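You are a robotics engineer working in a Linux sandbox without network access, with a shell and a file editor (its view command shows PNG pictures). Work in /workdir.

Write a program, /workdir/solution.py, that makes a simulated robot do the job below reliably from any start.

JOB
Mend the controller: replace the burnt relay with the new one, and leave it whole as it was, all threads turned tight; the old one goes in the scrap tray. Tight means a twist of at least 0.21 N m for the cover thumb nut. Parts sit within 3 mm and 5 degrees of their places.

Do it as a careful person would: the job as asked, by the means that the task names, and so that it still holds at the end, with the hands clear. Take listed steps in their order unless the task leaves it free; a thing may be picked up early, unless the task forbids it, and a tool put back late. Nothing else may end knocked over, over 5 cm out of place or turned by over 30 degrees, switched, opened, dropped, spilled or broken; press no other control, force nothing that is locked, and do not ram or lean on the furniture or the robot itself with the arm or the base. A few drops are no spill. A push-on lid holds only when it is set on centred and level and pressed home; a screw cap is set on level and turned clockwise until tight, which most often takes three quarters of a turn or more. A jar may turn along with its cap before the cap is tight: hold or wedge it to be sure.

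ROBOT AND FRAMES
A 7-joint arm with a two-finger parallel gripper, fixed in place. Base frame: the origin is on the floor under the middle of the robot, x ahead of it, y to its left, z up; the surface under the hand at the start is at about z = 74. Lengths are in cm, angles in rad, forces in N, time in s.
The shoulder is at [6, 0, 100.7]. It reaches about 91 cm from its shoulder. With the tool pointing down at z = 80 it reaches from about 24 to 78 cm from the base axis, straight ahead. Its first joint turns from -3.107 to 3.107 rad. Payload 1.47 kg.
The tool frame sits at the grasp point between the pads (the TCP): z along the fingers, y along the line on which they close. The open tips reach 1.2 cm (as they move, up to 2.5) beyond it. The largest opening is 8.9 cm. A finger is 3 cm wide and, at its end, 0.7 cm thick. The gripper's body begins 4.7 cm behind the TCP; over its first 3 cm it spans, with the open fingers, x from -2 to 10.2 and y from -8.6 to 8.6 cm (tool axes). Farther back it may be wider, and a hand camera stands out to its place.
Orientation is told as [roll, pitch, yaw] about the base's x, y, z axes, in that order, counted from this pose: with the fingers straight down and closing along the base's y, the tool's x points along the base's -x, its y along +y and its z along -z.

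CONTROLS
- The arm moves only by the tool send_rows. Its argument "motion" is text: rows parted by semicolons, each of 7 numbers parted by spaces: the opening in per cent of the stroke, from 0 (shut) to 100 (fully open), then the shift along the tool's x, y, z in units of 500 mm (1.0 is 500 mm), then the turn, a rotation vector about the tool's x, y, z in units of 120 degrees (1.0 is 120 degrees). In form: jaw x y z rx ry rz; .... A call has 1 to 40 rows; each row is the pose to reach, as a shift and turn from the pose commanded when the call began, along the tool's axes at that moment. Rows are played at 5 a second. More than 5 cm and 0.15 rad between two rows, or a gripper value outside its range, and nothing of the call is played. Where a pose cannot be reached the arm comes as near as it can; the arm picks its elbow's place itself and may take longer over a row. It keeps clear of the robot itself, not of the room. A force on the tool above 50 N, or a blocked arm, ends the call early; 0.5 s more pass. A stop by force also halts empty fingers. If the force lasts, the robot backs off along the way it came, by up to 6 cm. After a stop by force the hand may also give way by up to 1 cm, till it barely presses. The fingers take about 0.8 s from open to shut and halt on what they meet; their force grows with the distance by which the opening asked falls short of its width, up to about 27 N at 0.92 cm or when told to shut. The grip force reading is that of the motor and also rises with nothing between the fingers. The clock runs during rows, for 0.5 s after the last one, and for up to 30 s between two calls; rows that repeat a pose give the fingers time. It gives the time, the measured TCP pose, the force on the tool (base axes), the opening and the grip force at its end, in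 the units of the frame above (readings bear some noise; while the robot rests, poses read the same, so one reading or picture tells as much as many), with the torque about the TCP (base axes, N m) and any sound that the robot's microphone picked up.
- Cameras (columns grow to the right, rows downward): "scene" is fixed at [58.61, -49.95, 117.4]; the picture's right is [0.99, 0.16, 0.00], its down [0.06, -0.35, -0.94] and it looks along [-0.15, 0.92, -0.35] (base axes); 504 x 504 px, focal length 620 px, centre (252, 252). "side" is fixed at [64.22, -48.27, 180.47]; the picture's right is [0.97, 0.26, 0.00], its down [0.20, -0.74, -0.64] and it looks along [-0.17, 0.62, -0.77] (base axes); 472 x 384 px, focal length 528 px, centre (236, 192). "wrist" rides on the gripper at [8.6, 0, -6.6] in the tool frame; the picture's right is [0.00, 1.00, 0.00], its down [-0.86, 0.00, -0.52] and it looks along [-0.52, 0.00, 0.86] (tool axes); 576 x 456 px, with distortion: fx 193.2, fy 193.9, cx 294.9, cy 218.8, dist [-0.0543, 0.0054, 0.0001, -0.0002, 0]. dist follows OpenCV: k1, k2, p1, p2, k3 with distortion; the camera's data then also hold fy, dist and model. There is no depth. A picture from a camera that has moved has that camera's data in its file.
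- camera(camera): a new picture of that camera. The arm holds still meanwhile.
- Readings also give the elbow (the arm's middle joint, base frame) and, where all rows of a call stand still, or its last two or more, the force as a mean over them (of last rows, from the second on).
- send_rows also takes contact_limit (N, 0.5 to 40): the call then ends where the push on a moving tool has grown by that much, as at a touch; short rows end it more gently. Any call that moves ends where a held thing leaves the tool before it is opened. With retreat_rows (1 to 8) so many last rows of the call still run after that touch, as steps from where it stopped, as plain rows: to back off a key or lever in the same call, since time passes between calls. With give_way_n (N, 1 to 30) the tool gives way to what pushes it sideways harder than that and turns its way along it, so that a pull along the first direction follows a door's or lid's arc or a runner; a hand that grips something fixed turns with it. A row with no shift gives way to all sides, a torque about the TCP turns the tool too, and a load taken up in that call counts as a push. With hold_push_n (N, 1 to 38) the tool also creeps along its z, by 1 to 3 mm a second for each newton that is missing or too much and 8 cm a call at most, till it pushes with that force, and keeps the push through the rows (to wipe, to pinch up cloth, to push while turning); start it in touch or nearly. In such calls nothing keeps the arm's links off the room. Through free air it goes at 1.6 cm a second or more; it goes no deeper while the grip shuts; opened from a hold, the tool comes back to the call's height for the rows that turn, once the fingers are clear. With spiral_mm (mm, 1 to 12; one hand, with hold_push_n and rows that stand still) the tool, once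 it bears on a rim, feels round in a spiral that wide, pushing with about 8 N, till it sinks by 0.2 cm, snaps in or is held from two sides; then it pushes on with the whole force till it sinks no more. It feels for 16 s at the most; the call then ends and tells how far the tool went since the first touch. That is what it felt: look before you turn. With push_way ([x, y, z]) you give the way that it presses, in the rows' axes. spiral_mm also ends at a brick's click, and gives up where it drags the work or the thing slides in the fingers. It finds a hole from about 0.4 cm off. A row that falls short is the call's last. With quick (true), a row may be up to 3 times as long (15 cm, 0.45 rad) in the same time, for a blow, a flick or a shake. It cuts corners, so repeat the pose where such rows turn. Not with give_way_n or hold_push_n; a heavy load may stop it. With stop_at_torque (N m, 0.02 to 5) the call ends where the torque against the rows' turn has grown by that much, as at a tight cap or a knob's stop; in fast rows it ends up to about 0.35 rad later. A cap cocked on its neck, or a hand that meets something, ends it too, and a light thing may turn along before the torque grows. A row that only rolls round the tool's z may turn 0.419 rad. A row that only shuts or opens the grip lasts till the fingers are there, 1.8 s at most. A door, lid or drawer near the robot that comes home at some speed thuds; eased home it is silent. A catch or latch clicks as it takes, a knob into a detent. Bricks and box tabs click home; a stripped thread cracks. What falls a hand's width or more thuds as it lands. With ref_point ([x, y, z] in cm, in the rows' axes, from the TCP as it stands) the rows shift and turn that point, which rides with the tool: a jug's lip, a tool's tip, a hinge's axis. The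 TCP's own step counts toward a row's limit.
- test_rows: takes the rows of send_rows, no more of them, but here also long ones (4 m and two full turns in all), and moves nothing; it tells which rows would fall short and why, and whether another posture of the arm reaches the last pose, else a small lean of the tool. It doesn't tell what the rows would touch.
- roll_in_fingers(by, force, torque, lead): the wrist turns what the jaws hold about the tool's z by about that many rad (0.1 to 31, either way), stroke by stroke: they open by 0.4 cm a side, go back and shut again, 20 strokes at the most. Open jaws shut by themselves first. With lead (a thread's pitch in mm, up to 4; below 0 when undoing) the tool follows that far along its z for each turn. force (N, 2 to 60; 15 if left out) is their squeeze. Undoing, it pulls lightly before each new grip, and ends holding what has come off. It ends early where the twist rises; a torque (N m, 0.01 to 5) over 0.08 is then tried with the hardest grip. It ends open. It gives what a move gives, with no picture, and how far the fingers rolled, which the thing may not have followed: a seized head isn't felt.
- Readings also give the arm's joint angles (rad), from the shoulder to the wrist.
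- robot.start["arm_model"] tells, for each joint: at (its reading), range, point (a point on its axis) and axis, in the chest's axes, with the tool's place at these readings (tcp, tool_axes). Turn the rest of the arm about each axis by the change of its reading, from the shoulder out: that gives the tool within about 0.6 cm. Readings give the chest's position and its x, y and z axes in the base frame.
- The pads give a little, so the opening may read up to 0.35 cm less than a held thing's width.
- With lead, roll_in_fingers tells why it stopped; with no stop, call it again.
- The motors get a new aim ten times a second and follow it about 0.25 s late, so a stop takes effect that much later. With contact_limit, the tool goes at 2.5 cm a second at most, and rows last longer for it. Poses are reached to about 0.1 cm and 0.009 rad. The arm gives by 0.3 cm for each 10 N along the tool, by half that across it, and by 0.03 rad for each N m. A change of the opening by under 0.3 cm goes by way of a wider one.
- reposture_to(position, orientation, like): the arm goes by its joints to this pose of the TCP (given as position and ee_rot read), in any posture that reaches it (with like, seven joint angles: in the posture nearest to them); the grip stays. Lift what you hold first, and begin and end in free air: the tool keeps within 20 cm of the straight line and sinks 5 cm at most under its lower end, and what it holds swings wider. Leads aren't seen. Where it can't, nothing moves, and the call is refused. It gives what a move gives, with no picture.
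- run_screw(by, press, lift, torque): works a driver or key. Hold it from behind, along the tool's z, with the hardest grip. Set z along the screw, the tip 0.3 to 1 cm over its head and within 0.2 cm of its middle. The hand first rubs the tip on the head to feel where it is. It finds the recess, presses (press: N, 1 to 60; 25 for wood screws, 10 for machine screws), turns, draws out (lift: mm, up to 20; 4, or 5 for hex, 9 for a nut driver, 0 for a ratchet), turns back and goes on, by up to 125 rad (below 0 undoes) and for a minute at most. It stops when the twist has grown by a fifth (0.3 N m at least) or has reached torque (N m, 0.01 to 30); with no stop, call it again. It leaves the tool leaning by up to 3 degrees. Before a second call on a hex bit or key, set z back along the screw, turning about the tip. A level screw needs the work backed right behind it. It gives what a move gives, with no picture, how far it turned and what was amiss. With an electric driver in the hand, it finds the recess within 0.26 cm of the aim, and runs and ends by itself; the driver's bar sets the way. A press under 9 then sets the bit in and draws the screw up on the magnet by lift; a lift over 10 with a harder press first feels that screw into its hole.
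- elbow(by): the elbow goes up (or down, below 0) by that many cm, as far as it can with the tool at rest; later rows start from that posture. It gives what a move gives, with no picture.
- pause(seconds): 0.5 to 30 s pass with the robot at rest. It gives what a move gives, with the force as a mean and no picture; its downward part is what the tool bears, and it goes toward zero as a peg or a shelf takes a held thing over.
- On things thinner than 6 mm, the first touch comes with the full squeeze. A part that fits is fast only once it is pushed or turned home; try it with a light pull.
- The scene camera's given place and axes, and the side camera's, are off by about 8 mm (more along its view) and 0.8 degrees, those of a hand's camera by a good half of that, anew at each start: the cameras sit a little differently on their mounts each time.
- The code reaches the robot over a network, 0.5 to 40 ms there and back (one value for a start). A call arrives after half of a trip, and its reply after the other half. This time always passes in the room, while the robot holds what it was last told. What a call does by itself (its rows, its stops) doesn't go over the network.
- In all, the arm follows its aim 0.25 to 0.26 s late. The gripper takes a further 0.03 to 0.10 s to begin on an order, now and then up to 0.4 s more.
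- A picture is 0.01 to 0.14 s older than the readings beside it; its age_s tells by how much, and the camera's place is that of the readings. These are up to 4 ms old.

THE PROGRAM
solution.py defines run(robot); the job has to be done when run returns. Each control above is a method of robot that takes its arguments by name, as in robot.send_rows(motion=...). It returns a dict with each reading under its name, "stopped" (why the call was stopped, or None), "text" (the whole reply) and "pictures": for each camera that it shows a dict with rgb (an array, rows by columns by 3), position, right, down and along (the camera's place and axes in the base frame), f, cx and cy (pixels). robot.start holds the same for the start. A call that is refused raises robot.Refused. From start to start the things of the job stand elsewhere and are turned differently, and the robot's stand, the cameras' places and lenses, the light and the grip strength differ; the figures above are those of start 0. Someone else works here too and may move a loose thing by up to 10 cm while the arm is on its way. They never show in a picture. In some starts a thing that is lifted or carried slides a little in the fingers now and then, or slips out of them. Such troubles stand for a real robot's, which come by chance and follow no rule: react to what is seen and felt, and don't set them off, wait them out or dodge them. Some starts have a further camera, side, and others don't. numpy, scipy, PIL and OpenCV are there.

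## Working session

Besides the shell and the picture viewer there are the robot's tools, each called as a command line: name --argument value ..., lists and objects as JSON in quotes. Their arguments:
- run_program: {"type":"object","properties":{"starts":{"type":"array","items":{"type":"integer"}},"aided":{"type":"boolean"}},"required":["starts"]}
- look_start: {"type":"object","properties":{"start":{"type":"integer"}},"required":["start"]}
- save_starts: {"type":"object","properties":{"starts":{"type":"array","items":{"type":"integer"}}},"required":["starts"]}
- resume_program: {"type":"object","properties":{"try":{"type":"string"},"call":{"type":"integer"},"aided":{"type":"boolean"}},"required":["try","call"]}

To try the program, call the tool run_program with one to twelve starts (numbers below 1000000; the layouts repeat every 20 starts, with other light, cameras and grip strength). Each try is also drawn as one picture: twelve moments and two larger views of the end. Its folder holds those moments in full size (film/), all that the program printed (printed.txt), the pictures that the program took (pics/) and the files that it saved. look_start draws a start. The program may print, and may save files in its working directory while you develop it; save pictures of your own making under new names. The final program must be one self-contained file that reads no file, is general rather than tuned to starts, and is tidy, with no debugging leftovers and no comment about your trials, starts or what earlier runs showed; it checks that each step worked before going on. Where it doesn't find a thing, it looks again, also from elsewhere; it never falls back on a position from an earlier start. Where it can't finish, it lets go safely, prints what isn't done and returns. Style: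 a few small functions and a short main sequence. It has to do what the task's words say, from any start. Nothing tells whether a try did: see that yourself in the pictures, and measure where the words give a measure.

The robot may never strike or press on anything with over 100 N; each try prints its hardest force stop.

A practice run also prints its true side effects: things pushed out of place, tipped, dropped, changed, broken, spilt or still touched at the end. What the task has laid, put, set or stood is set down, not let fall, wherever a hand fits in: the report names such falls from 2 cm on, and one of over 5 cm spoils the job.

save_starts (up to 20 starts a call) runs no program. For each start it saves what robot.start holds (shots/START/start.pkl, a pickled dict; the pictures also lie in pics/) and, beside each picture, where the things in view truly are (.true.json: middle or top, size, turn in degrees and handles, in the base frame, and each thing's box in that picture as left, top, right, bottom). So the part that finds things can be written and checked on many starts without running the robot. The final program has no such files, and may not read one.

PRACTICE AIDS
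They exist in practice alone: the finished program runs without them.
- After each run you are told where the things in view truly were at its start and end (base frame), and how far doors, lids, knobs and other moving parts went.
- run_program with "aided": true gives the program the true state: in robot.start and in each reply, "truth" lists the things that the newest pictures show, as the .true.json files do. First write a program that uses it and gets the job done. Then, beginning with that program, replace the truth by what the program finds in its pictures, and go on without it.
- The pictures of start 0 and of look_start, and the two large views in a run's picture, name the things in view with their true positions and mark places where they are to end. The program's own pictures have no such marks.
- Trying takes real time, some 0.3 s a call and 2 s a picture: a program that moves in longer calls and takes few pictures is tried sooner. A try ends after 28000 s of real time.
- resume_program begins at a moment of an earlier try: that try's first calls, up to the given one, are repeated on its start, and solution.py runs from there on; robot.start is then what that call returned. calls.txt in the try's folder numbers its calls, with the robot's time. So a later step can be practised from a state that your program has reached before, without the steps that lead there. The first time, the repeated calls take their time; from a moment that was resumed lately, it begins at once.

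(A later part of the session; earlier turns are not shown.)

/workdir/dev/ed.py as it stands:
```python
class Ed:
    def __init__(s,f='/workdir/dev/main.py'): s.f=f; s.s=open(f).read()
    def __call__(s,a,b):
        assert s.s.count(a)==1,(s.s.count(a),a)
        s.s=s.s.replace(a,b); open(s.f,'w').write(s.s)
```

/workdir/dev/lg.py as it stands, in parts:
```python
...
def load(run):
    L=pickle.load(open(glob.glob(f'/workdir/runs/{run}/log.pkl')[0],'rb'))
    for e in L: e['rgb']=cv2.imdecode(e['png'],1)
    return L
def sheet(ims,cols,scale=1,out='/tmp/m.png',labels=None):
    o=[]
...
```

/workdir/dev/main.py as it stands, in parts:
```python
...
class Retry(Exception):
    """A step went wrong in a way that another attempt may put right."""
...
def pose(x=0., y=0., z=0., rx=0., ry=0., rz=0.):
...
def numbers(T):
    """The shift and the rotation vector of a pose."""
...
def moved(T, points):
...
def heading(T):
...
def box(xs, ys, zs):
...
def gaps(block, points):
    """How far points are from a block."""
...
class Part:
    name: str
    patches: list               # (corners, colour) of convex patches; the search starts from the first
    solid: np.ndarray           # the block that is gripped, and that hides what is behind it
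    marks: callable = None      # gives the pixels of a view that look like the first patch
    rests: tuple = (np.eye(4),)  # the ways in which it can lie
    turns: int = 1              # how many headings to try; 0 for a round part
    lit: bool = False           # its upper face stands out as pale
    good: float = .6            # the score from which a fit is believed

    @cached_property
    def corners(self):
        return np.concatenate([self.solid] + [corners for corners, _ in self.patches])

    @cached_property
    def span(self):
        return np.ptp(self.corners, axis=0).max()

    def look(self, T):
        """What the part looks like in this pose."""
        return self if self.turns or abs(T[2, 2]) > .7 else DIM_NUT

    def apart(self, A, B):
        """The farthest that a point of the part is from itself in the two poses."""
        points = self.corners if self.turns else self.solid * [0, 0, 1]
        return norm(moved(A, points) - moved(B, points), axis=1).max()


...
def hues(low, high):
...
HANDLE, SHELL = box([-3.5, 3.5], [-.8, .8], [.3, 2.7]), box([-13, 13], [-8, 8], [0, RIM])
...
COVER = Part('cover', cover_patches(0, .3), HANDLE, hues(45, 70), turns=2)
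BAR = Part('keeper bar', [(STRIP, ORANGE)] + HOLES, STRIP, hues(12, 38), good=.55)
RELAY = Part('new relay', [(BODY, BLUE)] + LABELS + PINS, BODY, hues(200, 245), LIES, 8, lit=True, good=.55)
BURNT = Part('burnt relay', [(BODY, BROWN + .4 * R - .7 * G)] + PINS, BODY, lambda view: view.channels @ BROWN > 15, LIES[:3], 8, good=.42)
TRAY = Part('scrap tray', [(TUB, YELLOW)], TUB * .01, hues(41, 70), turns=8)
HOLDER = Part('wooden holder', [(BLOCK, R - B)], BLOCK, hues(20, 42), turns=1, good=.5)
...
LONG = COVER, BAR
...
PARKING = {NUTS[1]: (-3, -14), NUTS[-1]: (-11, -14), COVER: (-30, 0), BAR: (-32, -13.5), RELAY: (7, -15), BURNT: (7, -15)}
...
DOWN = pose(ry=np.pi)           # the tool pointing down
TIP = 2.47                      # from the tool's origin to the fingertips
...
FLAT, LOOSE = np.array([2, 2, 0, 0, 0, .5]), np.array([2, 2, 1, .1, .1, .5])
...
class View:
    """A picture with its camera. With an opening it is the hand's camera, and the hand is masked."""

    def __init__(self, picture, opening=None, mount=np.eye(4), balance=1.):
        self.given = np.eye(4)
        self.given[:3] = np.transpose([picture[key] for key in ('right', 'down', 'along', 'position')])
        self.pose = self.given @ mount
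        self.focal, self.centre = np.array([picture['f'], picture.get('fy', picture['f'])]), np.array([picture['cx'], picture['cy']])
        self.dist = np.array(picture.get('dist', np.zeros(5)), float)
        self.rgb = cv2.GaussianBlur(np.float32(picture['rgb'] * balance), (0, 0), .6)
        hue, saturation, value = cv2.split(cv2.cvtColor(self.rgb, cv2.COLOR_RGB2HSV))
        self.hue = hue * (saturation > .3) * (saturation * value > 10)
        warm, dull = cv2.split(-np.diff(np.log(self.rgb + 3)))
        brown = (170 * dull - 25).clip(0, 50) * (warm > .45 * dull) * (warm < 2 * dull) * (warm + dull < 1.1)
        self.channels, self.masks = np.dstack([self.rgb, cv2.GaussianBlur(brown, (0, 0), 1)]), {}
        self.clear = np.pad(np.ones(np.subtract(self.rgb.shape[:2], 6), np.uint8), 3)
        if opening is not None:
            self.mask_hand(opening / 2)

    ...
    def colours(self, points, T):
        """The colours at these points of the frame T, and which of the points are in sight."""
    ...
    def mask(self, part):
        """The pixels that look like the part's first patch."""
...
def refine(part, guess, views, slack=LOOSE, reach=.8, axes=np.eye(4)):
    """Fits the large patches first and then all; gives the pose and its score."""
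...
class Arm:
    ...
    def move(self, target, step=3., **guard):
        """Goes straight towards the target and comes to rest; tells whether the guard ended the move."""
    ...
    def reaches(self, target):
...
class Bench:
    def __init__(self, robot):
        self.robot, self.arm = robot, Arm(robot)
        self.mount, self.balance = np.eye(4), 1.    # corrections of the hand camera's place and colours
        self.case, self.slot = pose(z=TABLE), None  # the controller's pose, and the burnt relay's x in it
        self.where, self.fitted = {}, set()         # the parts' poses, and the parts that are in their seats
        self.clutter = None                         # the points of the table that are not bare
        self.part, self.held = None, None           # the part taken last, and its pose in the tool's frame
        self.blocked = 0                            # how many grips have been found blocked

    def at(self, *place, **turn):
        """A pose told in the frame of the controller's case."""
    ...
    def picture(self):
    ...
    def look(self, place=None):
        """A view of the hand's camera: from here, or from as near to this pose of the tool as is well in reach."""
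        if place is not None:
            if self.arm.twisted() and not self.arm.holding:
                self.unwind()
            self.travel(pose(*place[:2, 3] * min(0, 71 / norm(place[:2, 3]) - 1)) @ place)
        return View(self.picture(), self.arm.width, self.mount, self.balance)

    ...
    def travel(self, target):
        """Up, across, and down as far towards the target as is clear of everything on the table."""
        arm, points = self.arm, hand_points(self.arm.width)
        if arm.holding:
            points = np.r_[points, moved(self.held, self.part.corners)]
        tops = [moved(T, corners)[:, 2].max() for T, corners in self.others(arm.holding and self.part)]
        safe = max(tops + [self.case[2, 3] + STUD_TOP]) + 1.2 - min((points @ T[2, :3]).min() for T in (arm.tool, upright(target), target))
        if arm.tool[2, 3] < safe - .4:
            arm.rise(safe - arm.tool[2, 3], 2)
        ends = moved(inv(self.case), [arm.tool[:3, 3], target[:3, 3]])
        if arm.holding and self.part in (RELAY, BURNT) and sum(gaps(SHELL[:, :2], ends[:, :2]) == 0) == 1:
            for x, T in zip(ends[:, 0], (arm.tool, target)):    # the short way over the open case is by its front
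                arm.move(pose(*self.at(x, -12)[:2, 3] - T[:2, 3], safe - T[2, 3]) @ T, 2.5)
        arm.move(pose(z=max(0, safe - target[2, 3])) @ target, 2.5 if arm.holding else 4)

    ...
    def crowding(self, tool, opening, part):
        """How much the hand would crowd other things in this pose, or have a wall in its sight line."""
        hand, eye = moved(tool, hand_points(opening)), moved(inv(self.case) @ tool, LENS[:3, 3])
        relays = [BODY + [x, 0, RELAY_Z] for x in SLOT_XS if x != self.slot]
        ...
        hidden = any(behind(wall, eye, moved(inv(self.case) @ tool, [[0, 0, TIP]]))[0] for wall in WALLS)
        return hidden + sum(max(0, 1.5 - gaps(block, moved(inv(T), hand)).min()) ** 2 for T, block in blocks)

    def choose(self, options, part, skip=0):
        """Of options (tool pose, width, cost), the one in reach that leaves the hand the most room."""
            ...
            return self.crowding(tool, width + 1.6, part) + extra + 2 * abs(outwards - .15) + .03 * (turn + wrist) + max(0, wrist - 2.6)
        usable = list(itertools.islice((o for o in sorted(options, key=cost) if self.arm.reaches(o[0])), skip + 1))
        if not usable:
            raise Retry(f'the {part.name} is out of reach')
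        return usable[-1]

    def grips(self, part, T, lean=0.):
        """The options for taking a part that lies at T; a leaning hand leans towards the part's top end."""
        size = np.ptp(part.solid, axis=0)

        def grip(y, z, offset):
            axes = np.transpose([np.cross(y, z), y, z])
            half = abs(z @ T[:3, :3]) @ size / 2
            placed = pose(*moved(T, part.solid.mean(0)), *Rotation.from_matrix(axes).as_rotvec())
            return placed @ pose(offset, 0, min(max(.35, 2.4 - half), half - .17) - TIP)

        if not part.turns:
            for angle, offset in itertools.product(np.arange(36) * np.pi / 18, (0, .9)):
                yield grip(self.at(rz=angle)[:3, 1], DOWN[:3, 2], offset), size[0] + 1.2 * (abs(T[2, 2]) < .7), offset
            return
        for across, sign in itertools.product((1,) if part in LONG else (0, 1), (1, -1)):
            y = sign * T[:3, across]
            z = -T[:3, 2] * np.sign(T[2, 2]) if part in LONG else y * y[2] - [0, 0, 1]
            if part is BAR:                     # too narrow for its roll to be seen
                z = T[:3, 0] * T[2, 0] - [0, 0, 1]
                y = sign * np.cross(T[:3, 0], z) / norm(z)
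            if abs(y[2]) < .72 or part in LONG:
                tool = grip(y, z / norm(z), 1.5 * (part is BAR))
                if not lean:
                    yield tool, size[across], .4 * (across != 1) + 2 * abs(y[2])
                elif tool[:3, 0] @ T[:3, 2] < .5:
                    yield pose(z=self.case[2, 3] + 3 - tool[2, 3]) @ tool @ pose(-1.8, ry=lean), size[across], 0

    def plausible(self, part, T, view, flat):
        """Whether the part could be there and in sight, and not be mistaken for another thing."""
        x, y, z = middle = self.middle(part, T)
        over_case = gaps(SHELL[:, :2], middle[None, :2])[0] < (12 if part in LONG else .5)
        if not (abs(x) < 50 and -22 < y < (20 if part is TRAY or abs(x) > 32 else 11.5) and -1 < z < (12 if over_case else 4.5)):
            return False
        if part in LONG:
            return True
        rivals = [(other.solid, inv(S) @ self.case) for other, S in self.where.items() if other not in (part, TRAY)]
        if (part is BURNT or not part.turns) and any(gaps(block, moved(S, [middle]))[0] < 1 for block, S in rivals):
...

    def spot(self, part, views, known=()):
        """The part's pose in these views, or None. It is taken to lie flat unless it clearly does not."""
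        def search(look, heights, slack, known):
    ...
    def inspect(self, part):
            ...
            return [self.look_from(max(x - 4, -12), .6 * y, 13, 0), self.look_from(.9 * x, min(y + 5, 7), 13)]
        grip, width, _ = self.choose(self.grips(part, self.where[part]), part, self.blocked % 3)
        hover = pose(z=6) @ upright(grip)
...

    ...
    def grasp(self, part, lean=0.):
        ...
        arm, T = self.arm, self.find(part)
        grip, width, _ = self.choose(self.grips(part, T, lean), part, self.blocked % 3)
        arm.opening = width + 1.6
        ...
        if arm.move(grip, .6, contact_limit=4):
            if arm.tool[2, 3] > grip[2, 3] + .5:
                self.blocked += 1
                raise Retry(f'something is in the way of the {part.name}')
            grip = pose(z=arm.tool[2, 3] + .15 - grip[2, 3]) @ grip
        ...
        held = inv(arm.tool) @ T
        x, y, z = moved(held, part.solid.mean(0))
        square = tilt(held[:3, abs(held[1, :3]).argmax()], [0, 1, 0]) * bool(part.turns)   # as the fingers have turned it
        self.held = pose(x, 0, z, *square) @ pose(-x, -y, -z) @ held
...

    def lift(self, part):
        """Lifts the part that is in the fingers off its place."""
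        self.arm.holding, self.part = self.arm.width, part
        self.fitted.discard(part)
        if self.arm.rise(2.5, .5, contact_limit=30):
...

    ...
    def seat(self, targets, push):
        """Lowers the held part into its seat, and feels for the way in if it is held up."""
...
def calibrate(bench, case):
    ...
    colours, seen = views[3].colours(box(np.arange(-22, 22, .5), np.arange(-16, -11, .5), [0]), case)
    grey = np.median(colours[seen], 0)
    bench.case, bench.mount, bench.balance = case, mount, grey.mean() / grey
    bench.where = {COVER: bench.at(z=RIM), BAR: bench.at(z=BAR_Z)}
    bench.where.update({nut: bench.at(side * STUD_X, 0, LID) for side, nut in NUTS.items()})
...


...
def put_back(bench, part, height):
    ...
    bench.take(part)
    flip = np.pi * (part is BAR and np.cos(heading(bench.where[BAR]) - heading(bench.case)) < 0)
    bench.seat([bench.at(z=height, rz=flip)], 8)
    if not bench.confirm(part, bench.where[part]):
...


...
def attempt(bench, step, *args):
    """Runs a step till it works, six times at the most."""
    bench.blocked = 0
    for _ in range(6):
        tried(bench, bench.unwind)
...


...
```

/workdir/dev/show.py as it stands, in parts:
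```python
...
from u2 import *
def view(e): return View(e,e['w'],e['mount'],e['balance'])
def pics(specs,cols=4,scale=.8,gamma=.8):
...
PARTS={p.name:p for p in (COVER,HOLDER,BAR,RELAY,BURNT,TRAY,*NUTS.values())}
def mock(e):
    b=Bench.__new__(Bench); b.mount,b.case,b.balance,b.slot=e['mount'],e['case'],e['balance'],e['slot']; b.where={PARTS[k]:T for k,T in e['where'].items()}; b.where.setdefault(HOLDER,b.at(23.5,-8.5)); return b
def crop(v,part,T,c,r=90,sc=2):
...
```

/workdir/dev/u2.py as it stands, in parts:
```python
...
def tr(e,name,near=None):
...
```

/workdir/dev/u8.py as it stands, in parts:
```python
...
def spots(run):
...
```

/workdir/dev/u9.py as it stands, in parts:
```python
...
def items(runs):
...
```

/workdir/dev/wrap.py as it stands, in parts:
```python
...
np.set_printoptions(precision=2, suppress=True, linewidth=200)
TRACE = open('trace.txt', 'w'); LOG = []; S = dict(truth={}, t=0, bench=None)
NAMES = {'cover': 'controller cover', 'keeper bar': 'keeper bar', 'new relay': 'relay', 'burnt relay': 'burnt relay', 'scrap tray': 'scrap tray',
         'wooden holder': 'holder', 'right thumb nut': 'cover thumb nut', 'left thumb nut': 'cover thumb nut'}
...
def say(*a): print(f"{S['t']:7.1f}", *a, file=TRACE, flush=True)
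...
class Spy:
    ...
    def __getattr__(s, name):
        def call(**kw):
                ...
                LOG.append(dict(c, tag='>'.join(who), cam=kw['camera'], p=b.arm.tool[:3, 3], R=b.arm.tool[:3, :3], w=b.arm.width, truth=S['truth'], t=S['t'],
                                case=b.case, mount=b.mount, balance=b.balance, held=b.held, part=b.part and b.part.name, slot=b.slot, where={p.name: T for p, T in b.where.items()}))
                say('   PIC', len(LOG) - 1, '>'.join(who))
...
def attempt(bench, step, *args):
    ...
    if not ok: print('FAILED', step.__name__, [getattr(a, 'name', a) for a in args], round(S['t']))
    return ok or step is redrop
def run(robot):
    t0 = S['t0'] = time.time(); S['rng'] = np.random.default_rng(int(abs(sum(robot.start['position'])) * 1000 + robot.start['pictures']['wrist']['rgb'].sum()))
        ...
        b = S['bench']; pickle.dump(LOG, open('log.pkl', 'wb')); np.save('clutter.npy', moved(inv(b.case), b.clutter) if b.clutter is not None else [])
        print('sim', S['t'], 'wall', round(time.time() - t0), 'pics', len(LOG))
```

```bash
cd /workdir/runs; cat > /workdir/dev/slips.py <<'E'
import glob,re,sys
n=0
for f in sorted(glob.glob('/workdir/runs/01[2-9]_*/trace.txt')+glob.glob('/workdir/runs/0[2-9][0-9]_*/trace.txt')):
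    lines=open(f).read().split('\n'); step=''; tl=None; held=False; inj=False; prev=0
    for l in lines:
        if '=====' in l and 'OK' not in l: step=l.split('=====')[1].split('ERR')[0]
        if 'INJECTED' in l: inj=True
        m=re.match(r'\s*([\d.]+)\s+(\S+).*?\[([-\d. ]+)\] F.* w ([\d.]+) q',l)
        if not m: continue
        t,who,p,w=float(m[1]),m[2],[float(x) for x in m[3].split()],float(m[4])
        if 'lift' in who and not held: held=True; tl=prev; p0=pp; inj=False; n+=1
        if held and 'fingers' in who: held=False
        if held and w<.5:
            held=False
            if not inj: print(f[14:-10],step.strip(),who[-22:],'t %.1f-%.1f'%(prev-tl,t-tl),'from',[round(x) for x in p0[:3]],'seen at',[round(x) for x in p[:3]],re.findall(r'row (\d+)',l)[:1])
        prev,pp=t,p
print(n,'lifts')
E
python /workdir/dev/slips.py
```

```text
013_start0 put_back ['keeper bar', 6.3] carry>travel>rise>move t 2.1-3.8 from [-34, -13, 3] seen at [-33, -13, 12] []
013_start6 screw_on [-1] carry>travel>rise>move t 2.1-4.1 from [-11, -14, 3] seen at [-11, -14, 14] []
015_start1 take_off ['left thumb nut'] >put>carry>travel>move t 2.1-4.2 from [-11, 0, 12] seen at [-11, -14, 14] []
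015_start12 take_off ['keeper bar'] >put>carry>travel>move t 3.2-7.0 from [2, 0, 9] seen at [-30, -14, 12] []
015_start16 put_back ['keeper bar', 6.3] seat>carry>travel>move t 4.0-6.0 from [-33, -14, 3] seen at [-20, -8, 13] ['8']
015_start17 scrap [] carry>travel>move t 3.7-6.4 from [0, 0, 6] seen at [22, 5, 15] ['12']
015_start19 take_off ['keeper bar'] take>lift>rise>move t 0.0-2.1 from [-1, 0, 9] seen at [-1, 0, 12] ['8']
016_start17 take_off ['left thumb nut'] y_aside>put>lower>move t 5.7-8.2 from [-11, 0, 12] seen at [-11, -14, 10] ['8']
016_start17 take_off ['keeper bar'] y_aside>put>lower>move t 7.0-11.4 from [-2, 0, 9] seen at [-34, -13, 8] ['9']
016_start3 redrop ['burnt relay'] move t 12.2-14.2 from [22, -4, 4] seen at [0, 0, 12] ['7']
363 lifts
```

```bash
cd /workdir/runs; for s in 7 0 9; do echo "### $s"; grep -B9 'has moved' 016_start$s/trace.txt | grep -E '\* find|PIC.*grasp>look' | cut -c1-150 | head -4; done; cd ../dev; export OMP_NUM_THREADS=1; cat > a.py <<'E'
from show import *
import re
ims=[];lab=[]
for s in (7,0,9):
    L=load(f'016_start{s}'); txt=open(f'../runs/016_start{s}/trace.txt').read()
    i=int(re.search(r'PIC (\d+) \S+\n\s*[\d.]+ !! grasp the burnt relay has moved',txt)[1])
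    T=L[i]['where']['burnt relay']; c=moved(T,[0,0,2.9])
    for j in (i-2,i-1,i):
        v=view(L[j]); ims.append(crop(v,BURNT,T,c,r=100)); lab.append(f'{s} {j} {refine(BURNT,T,[v],FLAT*[1,1,0,0,0,.02],.4)[1]:.2f}')
    ims.append(np.dstack([cv2.resize(v.mask(BURNT)*255,(400,400))]*3)); lab.append('')
sheet(ims,4,.8,labels=lab)
E
python a.py
```

```text
### 7
  745.6 * find burnt relay [21.92 -6.89  1.5  -0.42  0.19 -1.57] ERR [14.57  8.61  2.39] yaw -46.9 tilt 24/90 cpu 265.2
  769.3    PIC 64 redrop>take>grasp>look
  982.2 * find burnt relay [22.82 -6.53  1.15 -0.21  0.16 -1.55] ERR [15.11  8.71  2.18] yaw -46.1 tilt 14/90 cpu 162.4
 1001.9    PIC 89 redrop>take>grasp>look
### 0
  603.0 * find burnt relay [25.34 -7.05  1.39  0.12 -0.02 -3.13] no truth cpu 56.7
  619.4    PIC 53 scrap>take>grasp>look
  680.3 * find burnt relay [25.44 -7.    1.39  0.33 -0.03 -3.11] no truth cpu 44.8
  702.1    PIC 63 scrap>take>grasp>look
### 9
  551.6 * find burnt relay [22.86 -6.53  1.28 -0.4   0.3  -1.39] no truth cpu 132.5
  574.6    PIC 50 redrop>take>grasp>look
  632.6 * find burnt relay [23.65 -6.76  1.05 -0.34  0.09 -1.48] no truth cpu 44.0
  652.2    PIC 58 redrop>take>grasp>look
```

View /tmp/m.png

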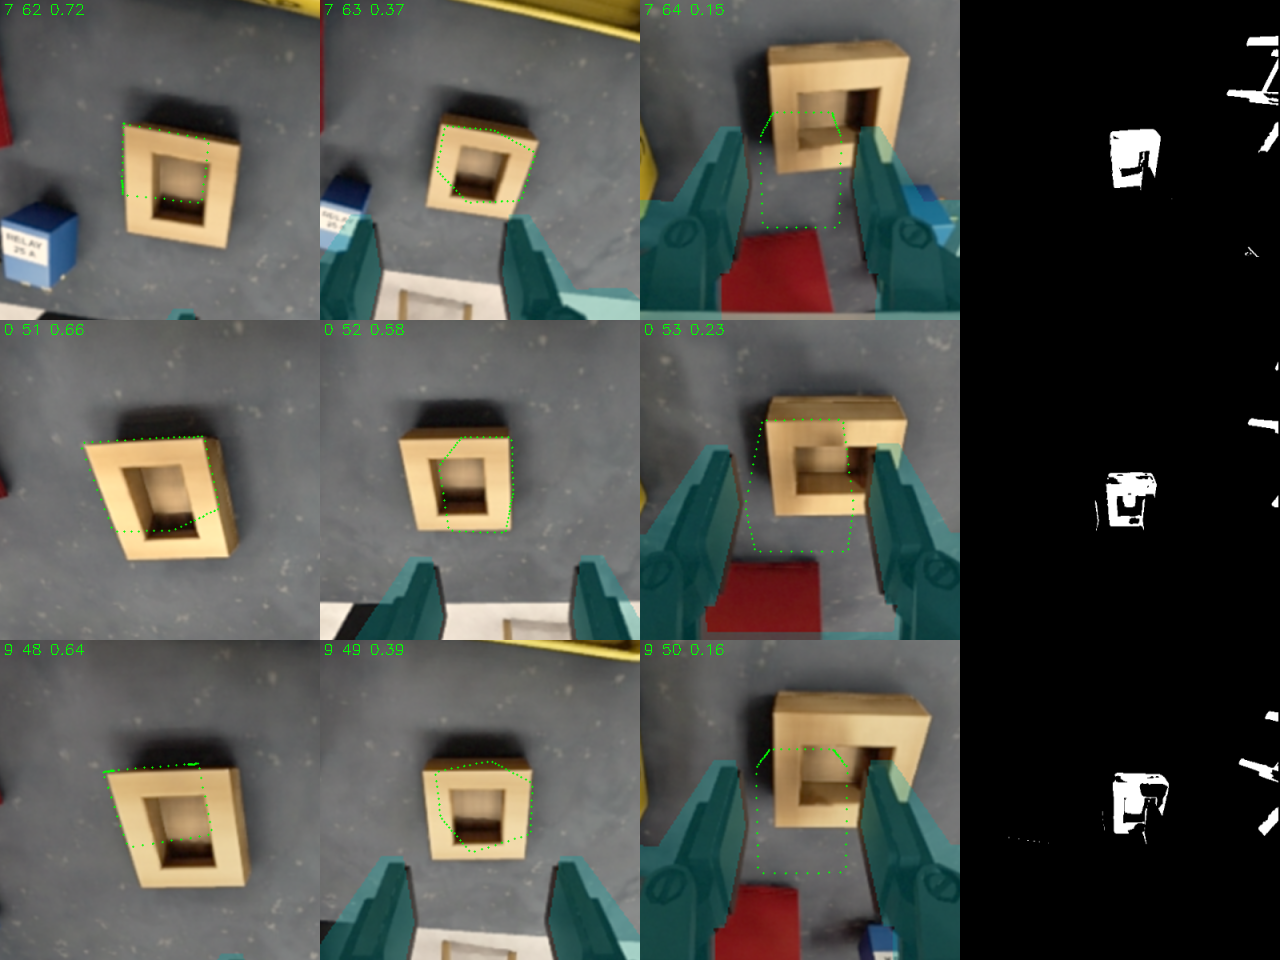

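```bash
cd /workdir/dev; export OMP_NUM_THREADS=1; cat > a.py <<'E'
from show import *
import os
for run in sorted(r for r in os.listdir('../runs') if r[:3] in ('016','015')):
    L=load(run); out={'burnt relay':[], 'spares holder':[]}; tab=[]; hw=None
    for e in L[10:70]:
        if e['cam']!='wrist' or e['p'][2]>100: continue
        v=view(e)
        c,s=v.colours(box(np.arange(-22,22,1.),np.arange(-19,-11,1.),[0]),e['case'])
        if s.sum()>60: tab.append(np.median(c[s,0]))
        for n in out:
            t=tr(e,n)
            if not t or (n[0]=='b' and e['w']<4.5 and e['part']=='burnt relay'): continue
            P=[[0,0,t['foot_top_z'][1]-t['centre'][2]]] if n[0]=='b' else [[2.3,0,1.1]]
            c,s=v.colours(np.array(P),pose(*t['centre'],rz=np.radians(t['yaw'])))
            if s[0] and c[0,0]>1.15*c[0,1] and c[0,1]>1.1*c[0,2] and c[0,0]<1.6*c[0,1]: out[n].append(c[0,0])
        hw=e['where'].get('wooden holder')
    g=np.median(tab)
    print(run[4:],'table',np.percentile(tab,[0,50,100]).round(),{n[:5]:(np.percentile(x,[5,50,95])/g).round(2).tolist() for n,x in out.items() if x}, None if hw is None else numbers(inv(e['case'])@hw).round(1).tolist())
E
python a.py
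```

```text
start1 table [ 38.  53. 143.] {'burnt': [0.88, 0.98, 1.45], 'spare': [2.02, 3.44, 3.84]} [23.3, -8.6, 0.0, 0.0, 0.0, 3.1]
start10 table [ 51.  63. 170.] {'burnt': [0.67, 0.95, 1.26], 'spare': [2.03, 3.13, 3.4]} [23.5, -8.7, 0.0, 0.0, 0.0, 3.1]
start12 table [ 52.  64. 206.] {'burnt': [0.89, 1.05, 1.23], 'spare': [2.85, 3.22, 3.43]} [23.5, -8.6, -0.0, 0.0, 0.0, 1.6]
start14 table [ 52.  71. 229.] {'burnt': [0.9, 1.06, 1.22], 'spare': [1.31, 3.16, 3.44]} [23.4, -8.6, -0.0, 0.0, 0.0, 1.6]
start15 table [ 38.  64. 150.] {'burnt': [0.56, 0.85, 1.23], 'spare': [1.66, 2.79, 2.95]} [23.6, -8.7, 0.0, 0.0, 0.0, 1.6]
start16 table [ 47.  58. 145.] {'burnt': [0.66, 1.07, 1.24], 'spare': [3.08, 3.34, 3.59]} [23.5, -8.5, 0.0, 0.0, 0.0, 1.6]
start17 table [ 59.  68. 167.] {'burnt': [0.7, 0.88, 1.23], 'spare': [2.83, 3.15, 3.51]} [23.4, -8.6, 0.0, 0.0, 0.0, 3.1]
start18 table [ 50.  72. 208.] {'burnt': [0.76, 0.91, 1.19], 'spare': [2.73, 2.89, 3.21]} [24.5, -13.0, 0.0, 0.0, 0.0, 1.5]
start19 table [ 64.  76. 160.] {'burnt': [0.85, 1.06, 1.25], 'spare': [2.49, 2.74, 2.97]} [23.4, -8.7, 0.0, 0.0, 0.0, 3.1]
start5 table [ 78.  89. 231.] {'burnt': [0.75, 1.02, 1.18], 'spare': [2.19, 2.67, 2.99]} [23.5, -8.5, 0.0, 0.0, 0.0, 3.1]
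start6 table [57. 74. 88.] {'burnt': [0.48, 0.91, 1.27], 'spare': [2.86, 3.13, 3.42]} [23.4, -8.6, 0.0, -0.0, -0.0, -3.1]
start8 table [ 46.  59. 212.] {'burnt': [0.86, 1.0, 1.12], 'spare': [3.35, 3.7, 3.94]} [23.5, -8.6, 0.0, 0.0, 0.0, 3.1]
start0 table [ 66.  77. 218.] {'burnt': [0.87, 1.02, 1.16], 'spare': [2.72, 3.09, 3.31]} [23.4, -8.4, 0.0, -0.0, -0.0, -3.1]
start11 table [ 49.  57. 160.] {'burnt': [0.87, 1.23, 1.37], 'spare': [0.43, 3.56, 3.88]} [23.5, -8.6, 0.0, 0.0, 0.0, 1.6]
start13 table [ 54.  72. 216.] {'burnt': [0.69, 1.09, 1.27], 'spare': [2.2, 3.05, 3.42]} [23.5, -8.5, 0.0, 0.0, 0.0, 3.1]
start14 table [ 48.  68. 210.] {'burnt': [0.98, 1.4, 1.66], 'spare': [2.86, 3.3, 3.52]} [23.5, -8.5, 0.0, 0.0, 0.0, 1.6]
start15 table [ 42.  59. 119.] {'burnt': [1.13, 1.28, 1.39], 'spare': [2.62, 2.81, 3.13]} [23.6, -8.5, 0.0, 0.0, 0.0, 3.1]
start17 table [ 51.  70. 114.] {'burnt': [0.72, 1.07, 1.32], 'spare': [2.8, 3.05, 3.18]} [23.4, -8.6, 0.0, 0.0, 0.0, 1.5]
start2 table [ 56.  66. 153.] {'burnt': [1.24, 1.4, 1.53], 'spare': [3.1, 3.26, 3.55]} [23.4, -8.5, 0.0, -0.0, -0.0, -3.1]
start3 table [ 65.  77. 107.] {'burnt': [0.63, 0.9, 1.95], 'spare': [0.44, 2.62, 2.9]} [23.5, -8.6, 0.0, -0.0, -0.0, -3.1]
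start4 table [ 50.  64. 102.] {'burnt': [0.75, 0.97, 1.14], 'spare': [1.25, 2.93, 3.25]} [23.5, -8.7, 0.0, 0.0, 0.0, 1.6]
start5 table [ 74.  89. 180.] {'burnt': [0.84, 1.17, 1.27], 'spare': [2.53, 2.75, 2.97]} [23.5, -8.6, 0.0, 0.0, 0.0, 1.6]
start7 table [ 55.  67. 190.] {'burnt': [0.92, 1.14, 1.26], 'spare': [3.13, 3.42, 3.62]} [23.4, -8.6, 0.0, 0.0, 0.0, 1.6]
start9 table [ 47.  65. 188.] {'burnt': [1.02, 1.07, 1.13], 'spare': [2.85, 3.15, 3.46]} [23.5, -8.5, -0.0, 0.0, 0.0, 3.1]
```

```bash
cd /workdir/dev; python - <<'E'
from ed import Ed; sub=Ed()
sub("""        ends = moved(inv(self.case), [arm.tool[:3, 3], target[:3, 3]])
        if arm.holding and self.part in (RELAY, BURNT) and sum(gaps(SHELL[:, :2], ends[:, :2]) == 0) == 1:
            for x, T in zip(ends[:, 0], (arm.tool, target)):    # the short way over the open case is by its front
                arm.move(pose(*self.at(x, -12)[:2, 3] - T[:2, 3], safe - T[2, 3]) @ T, 2.5)
""","")
# grey instead of balance
sub("mount=np.eye(4), balance=1.):","mount=np.eye(4), grey=np.full(3, 128.)):")
sub("np.float32(picture['rgb'] * balance)","np.float32(picture['rgb'] * (grey.mean() / grey))")
sub("* (warm < 2 * dull) * (warm + dull < 1.1)\n","* (warm < 2 * dull) * (warm + dull < 1.1)\n        brown *= self.rgb[..., 0] < 2 * grey.mean()     # bare wood is much paler than the table\n")
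sub('''With an opening it is the hand's camera, and the hand is masked."""''','''With an opening it is the hand's camera, and the hand is masked.

    The mount corrects the camera's place; grey is the colour in which it shows the table.
    """''')
sub("""        self.mount, self.balance = np.eye(4), 1.    # corrections of the hand camera's place and colours
""","""        self.calibration = ()                       # of the hand's camera: its mount and the table's grey
""")
sub("self.arm.width, self.mount, self.balance)","self.arm.width, *self.calibration)")
sub("""    grey = np.median(colours[seen], 0)
    bench.case, bench.mount, bench.balance = case, mount, grey.mean() / grey
""","""    bench.case, bench.calibration = case, (mount, np.median(colours[seen], 0))
""")
# grips
sub("""    def look(self, T):
""","""    @cached_property
    def hold(self):
        \"\"\"The middle and the size of what the fingers close on.\"\"\"
        block = self.solid if self.span > 10 else self.corners
        return (block.min(0) + block.max(0)) / 2, np.ptp(block, axis=0)

    def look(self, T):
""")
s=sub.s
a=s.index("    def grips(self, part, T, lean=0.):"); b=s.index("    def plausible(")
sub(s[a:b],'''    def grips(self, part, T, lean=0.):
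        """The options for taking a part that lies at T; a leaning hand leans towards the part's top end."""
        middle, size = part.hold

        def grip(y, z, along=0., aside=0., depth=2.4):
            axes = np.transpose([np.cross(y, z), y, z])
            half = abs(z @ T[:3, :3]) @ size / 2
            placed = pose(*moved(T, middle), *Rotation.from_matrix(axes).as_rotvec())
            return placed @ pose(along + 1.5 * (part is BAR), aside, min(depth - min(half, 2.5), half - .17) - TIP)

        if not part.turns:
            for angle, along in itertools.product(np.arange(36) * np.pi / 18, (0, .9)):
                yield grip(self.at(rz=angle)[:3, 1], DOWN[:3, 2], along), size[0] + 1.2 * (abs(T[2, 2]) < .7), along
            return
        reach = min(4, .26 * size.max())
        shifts = box([0], [0], [2.4]) if part in self.fitted else box((0, reach, -reach), (0, .45, -.45), (2.4, 1.3))
        for across, sign in itertools.product((1,) if part in LONG else (0, 1, 2), (1, -1)):
            y = sign * T[:3, across]
            z = -T[:3, 2] * np.sign(T[2, 2]) if part is COVER else y * y[2] - [0, 0, 1]
            if part is BAR:                     # too narrow for its roll to be seen
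                z = T[:3, 0] * T[2, 0] - [0, 0, 1]
                y = sign * np.cross(T[:3, 0], z) / norm(z)
            if abs(y[2]) > .72:
                continue
            tool = grip(y, z / norm(z))
            if lean and across < 2 and tool[:3, 0] @ T[:3, 2] < .5:
                yield pose(z=self.case[2, 3] + 3 - tool[2, 3]) @ tool @ pose(-2.2, ry=lean), size[across], 0
            for shift in () if lean else shifts:
                yield grip(y, z / norm(z), *shift), size[across], .4 * abs(across - 1) + 2 * abs(y[2]) + 1.5 * sum(shift != shifts[0])

''')
sub("""        return hidden + sum(max(0, 1.5 - gaps(block, moved(inv(T), hand)).min()) ** 2 for T, block in blocks)

    def choose(self, options, part, skip=0):""","""        room = np.array([gaps(block, moved(inv(T), hand)).min() for T, block in blocks + self.bumps])
        return hidden + sum(.5 * (1.5 - room).clip(0) ** 2 + 8 * (1 - room / .35).clip(0))

    def choose(self, options, part):""")
sub("""        usable = list(itertools.islice((o for o in sorted(options, key=cost) if self.arm.reaches(o[0])), skip + 1))
        if not usable:
            raise Retry(f'the {part.name} is out of reach')
        return usable[-1]
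""","""        for option in sorted(options, key=cost):
            if self.arm.reaches(option[0]):
                return option
        raise Retry(f'the {part.name} is out of reach')
""")
sub("""self.choose(self.grips(part, self.where[part]), part, self.blocked % 3)""","""self.choose(self.grips(part, self.where[part]), part)""")
sub("""self.choose(self.grips(part, T, lean), part, self.blocked % 3)""","""self.choose(self.grips(part, T, lean), part)""")
sub("""        self.blocked = 0                            # how many grips have been found blocked
""","""        self.bumps = []                             # the places where the fingertips have met something
""")
sub("""    bench.blocked = 0
""","""    bench.bumps = []
""")
sub("""            if arm.tool[2, 3] > grip[2, 3] + .5:
                self.blocked += 1
""","""            planned = moved(T, part.solid)[:, 2].max() - moved(grip, [0, 0, TIP])[2]
            if arm.tool[2, 3] + .15 - grip[2, 3] > .55 * planned:
                self.bumps += [(arm.tool, box([-1.5, 1.5], side * (arm.width / 2 + np.array([0, .7])), [TIP, 6])) for side in (1, -1)]
""")
sub("""        x, y, z = moved(held, part.solid.mean(0))
""","""        x, y, z = moved(held, part.hold[0])
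""")
sub("""        self.arm.holding, self.part = self.arm.width, part
""","""        self.arm.holding, self.part, self.bumps = self.arm.width, part, []
""")
# the bar keeps its direction
sub("STRIP, hues(12, 38), good=.55)","STRIP, hues(12, 38), turns=2, good=.55)")
sub("""        if part in LONG:
            return True
""","""        if part in LONG:
            return part is COVER or T[:3, 0] @ self.case[:3, 0] > -.05     # the bar's ends look alike
""")
sub("""    flip = np.pi * (part is BAR and np.cos(heading(bench.where[BAR]) - heading(bench.case)) < 0)
    bench.seat([bench.at(z=height, rz=flip)], 8)""","""    bench.seat([bench.at(z=height)], 8)""")
w=Ed('wrap.py')
w("mount=b.mount, balance=b.balance,","calibration=b.calibration,")
w("TRACE = open(","_print = print\ndef print(*a, **k):\n    if str(a[0]).startswith('Trouble'):\n        say('!!', *a); S.setdefault('troubles', []).append(a[0][9:])\n    else: _print(*a, **k)\nTRACE = open(")
w("""'pics', len(LOG))""","""'pics', len(LOG), {k[:40]: S['troubles'].count(k) for k in dict.fromkeys(S.get('troubles', []))})""")
w("    return ok or step is redrop\n","    return ok\n")
w=Ed('show.py')
w("def view(e): return View(e,e['w'],e['mount'],e['balance'])","def view(e): return View(e,e['w'],*e['calibration'])")
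w("b.mount,b.case,b.balance,b.slot=e['mount'],e['case'],e['balance'],e['slot'];","b.case,b.slot,b.bumps,b.fitted=e['case'],e['slot'],[],set();")
w=Ed('lg.py')
w("    return L\n","""    if 'calibration' not in L[0] and 'balance' in L[0]:
        from main import View,box
        e=L[10]; k=[x for x in L if 'calibrate' in x['tag']][3]
        c,s=View(k,k['w'],e['mount']).colours(box(np.arange(-22,22,.5),np.arange(-16,-11,.5),[0]),e['case'])
        for e in L: e['calibration']=(e['mount'],np.median(c[s],0))
    return L
""")
E
export OMP_NUM_THREADS=1; cat > u10.py <<'E'
# re-evaluates spot() on the pictures after injected drops
from u8 import *
from multiprocessing import Pool
def job(a):
    run,name,idx=a; L=load(run); out=[]
    for ii in idx:
        e=L[ii[-1]]; b=mock(e); V=[view(L[i]) for i in ii]; part=PARTS[name]; t0=time.time()
        T=b.spot(part,V,[b.where[part]]); tn,h=NAMES[name]
        c=moved(T,[0,0,h]) if T is not None else e['p']; t=tr(e,tn,c)
        if T is None: r='None' if t else '-'
        elif t is None: r='FALSE'
        else: r='%.1f/%d'%(norm(c-t['centre']),abs(np.degrees(np.arccos(T[2,2].clip(-1,1)))-t['tilt']))
        out.append(f'{ii[-1]}{"*"*(len(ii)>1)}:{r}')
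    return run[4:]+' '+' '.join(out)
if __name__=='__main__':
    name,limit=sys.argv[1],int(sys.argv[2]); jobs=[]
    for run in sys.argv[3:]:
        idx=[i for n,i in spots(run) if n==name][:limit]
        if idx: jobs.append((run,name,idx))
    for r in Pool(2).imap(job,jobs): print(r,flush=True)
E
time timeout 560 python u10.py 'burnt relay' 9 $(ls ../runs | grep ^016_)
```

```text
start0 28:0.7/0 30*:0.0/0 32*:0.1/0 34:0.1/0 36*:0.1/0 38:0.1/0 40*:0.1/0 44:- 45:FALSE
start11 28:2.0/49 30*:0.5/2 31:4.6/83 33*:0.3/4 34:1.9/0 36*:0.3/0 37:2.1/2 39*:0.6/0 40:1.9/2
start13 29:2.7/91 31*:0.4/4 32:0.6/144 34*:0.6/12 35:3.8/15 37*:0.8/2 39*:0.6/4 42:0.2/0 44*:0.1/0
start14 31:None 32:2.3/89 34*:None 35:7.2/74 36:7.7/22 37:None 38:7.0/30 40*:None 41:None
start15 28:0.2/0 30*:0.1/0 32*:0.1/0 33:0.1/0 35*:0.0/0 37*:1.0/2 38:0.1/0 40*:0.0/0 41:0.1/0
start17 45:1.4/177 47*:1.1/161 48:2.1/135 50*:1.2/145 51:None 52:0.8/132 54*:0.6/139 57:118.8/60 58:-
start2 28:0.3/0 30*:0.0/0 32*:0.0/0 33:0.6/0 35*:0.1/0 36:1.4/89 38*:0.1/0 40*:0.1/0 41:0.2/0
start3 29:None 31*:0.6/1 33*:0.9/3 35:0.4/179 37*:None 38:61.0/19 40*:- 41:- 42:0.3/179
start4 29:0.9/19 31*:0.3/6 32:0.6/41 33:0.5/16 35*:None 36:None 37:1.0/18 38:2.7/27 40*:1.1/12
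start5 30:0.8/1 32*:0.1/0 33:0.1/0 35*:0.1/0 36:0.1/0 38*:0.1/0 39:0.1/0 41*:0.1/0 42:0.1/0
start7 28:2.9/98 30*:0.5/10 31:None 32:None 33:None 34:None 36*:None 37:3.4/54 39*:None
start9 29:FALSE 31*:FALSE 33*:- 34:- 35:FALSE 36:FALSE 38*:- 39:- 40:FALSE
real	7m4.266s
user	13m47.637s
sys	0m4.313s
```

```bash
cd /workdir/dev; export OMP_NUM_THREADS=1; cat > a.py <<'E'
from show import *
ims=[];lab=[]
for s,idx in ((7,(31,32,35,39)),(14,(31,33,34,40)),(9,(29,30,31)),(0,(45,))):
    L=load(f'016_start{s}')
    for j in idx:
        e=L[j]; v=view(e); t=tr(e,'burnt relay')
        if t: c=np.array(t['centre']); T=None
        else:
            T=mock(e).spot(BURNT,[v]); c=moved(T,[0,0,2.5]) if T is not None else moved(e['case'],[23,-8,0]); print(s,j,moved(inv(e['case']),c))
        ims.append(crop(v,BURNT,T,c,r=60)); lab.append(f'{s} {j}')
        v.rgb=np.dstack([v.channels[...,3]*5]*3); ims.append(crop(v,BURNT,None,c,r=60)); lab.append('')
sheet(ims,8,.8,labels=lab)
E
python a.py
```

```text
9 29 [6.523 3.376 1.462]
9 30 [23. -8.  0.]
9 31 [23. -8.  0.]
0 45 [22.992 -7.461  3.148]
```

View /tmp/m.png

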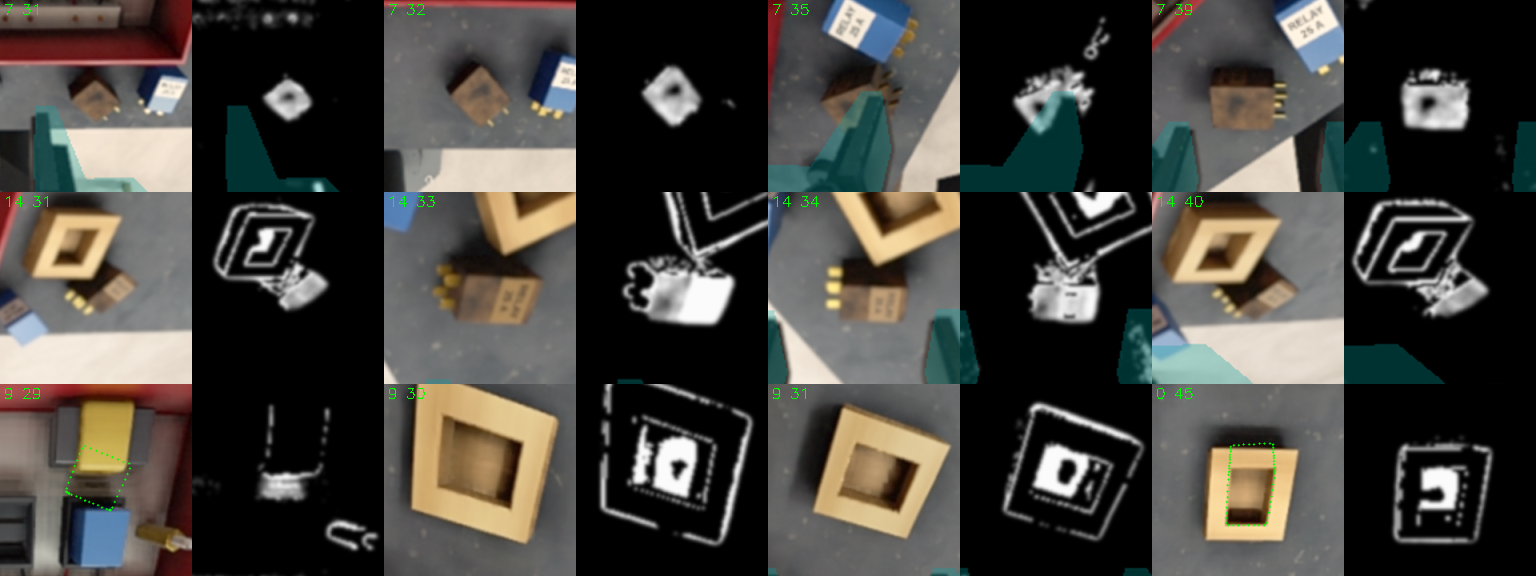

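```bash
cd /workdir/dev; python - <<'E'
from ed import Ed; sub=Ed()
sub("brown *= self.rgb[..., 0] < 2 * grey.mean()     #","brown *= cv2.dilate(self.rgb[..., 0], np.ones((5, 5))) < 2.2 * grey.mean()      #")
sub("""        rivals = [(other.solid, inv(S) @ self.case) for other, S in self.where.items() if other not in (part, TRAY)]
        if (part is BURNT or not part.turns) and any(gaps(block, moved(S, [middle]))[0] < 1 for block, S in rivals):
            return False
""","""        rivals = {HOLDER} if part is BURNT else set() if part.turns else {*PARKING, HOLDER} - {part}
        if any(gaps(other.solid, [moved(inv(S) @ self.case, middle)])[0] < 1 for other, S in self.where.items() if other in rivals):
            return False
""")
E
export OMP_NUM_THREADS=1; time timeout 560 python u10.py 'burnt relay' 10 016_start7 016_start14 016_start9 016_start3
```

```text
start7 28:2.9/98 30*:0.5/10 31:0.3/0 32:1.3/90 33:0.8/0 34:1.0/0 36*:0.6/49 37:0.1/0 39*:0.2/0 40:0.3/0
start14 31:0.3/0 32:0.2/0 34*:0.1/0 35:0.1/0 36:0.2/0 37:None 38:1.5/89 40*:0.9/30 41:0.5/0 43*:None
start9 29:- 31*:- 33*:- 34:- 35:FALSE 36:- 38*:- 39:- 40:FALSE 42*:-
start3 29:1.4/6 31*:0.6/1 33*:0.9/3 35:16.4/150 37*:None 38:61.4/72 40*:- 41:- 42:0.3/179 44*:0.2/0
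real	1m52.622s
user	3m38.033s
sys	0m2.825s
```

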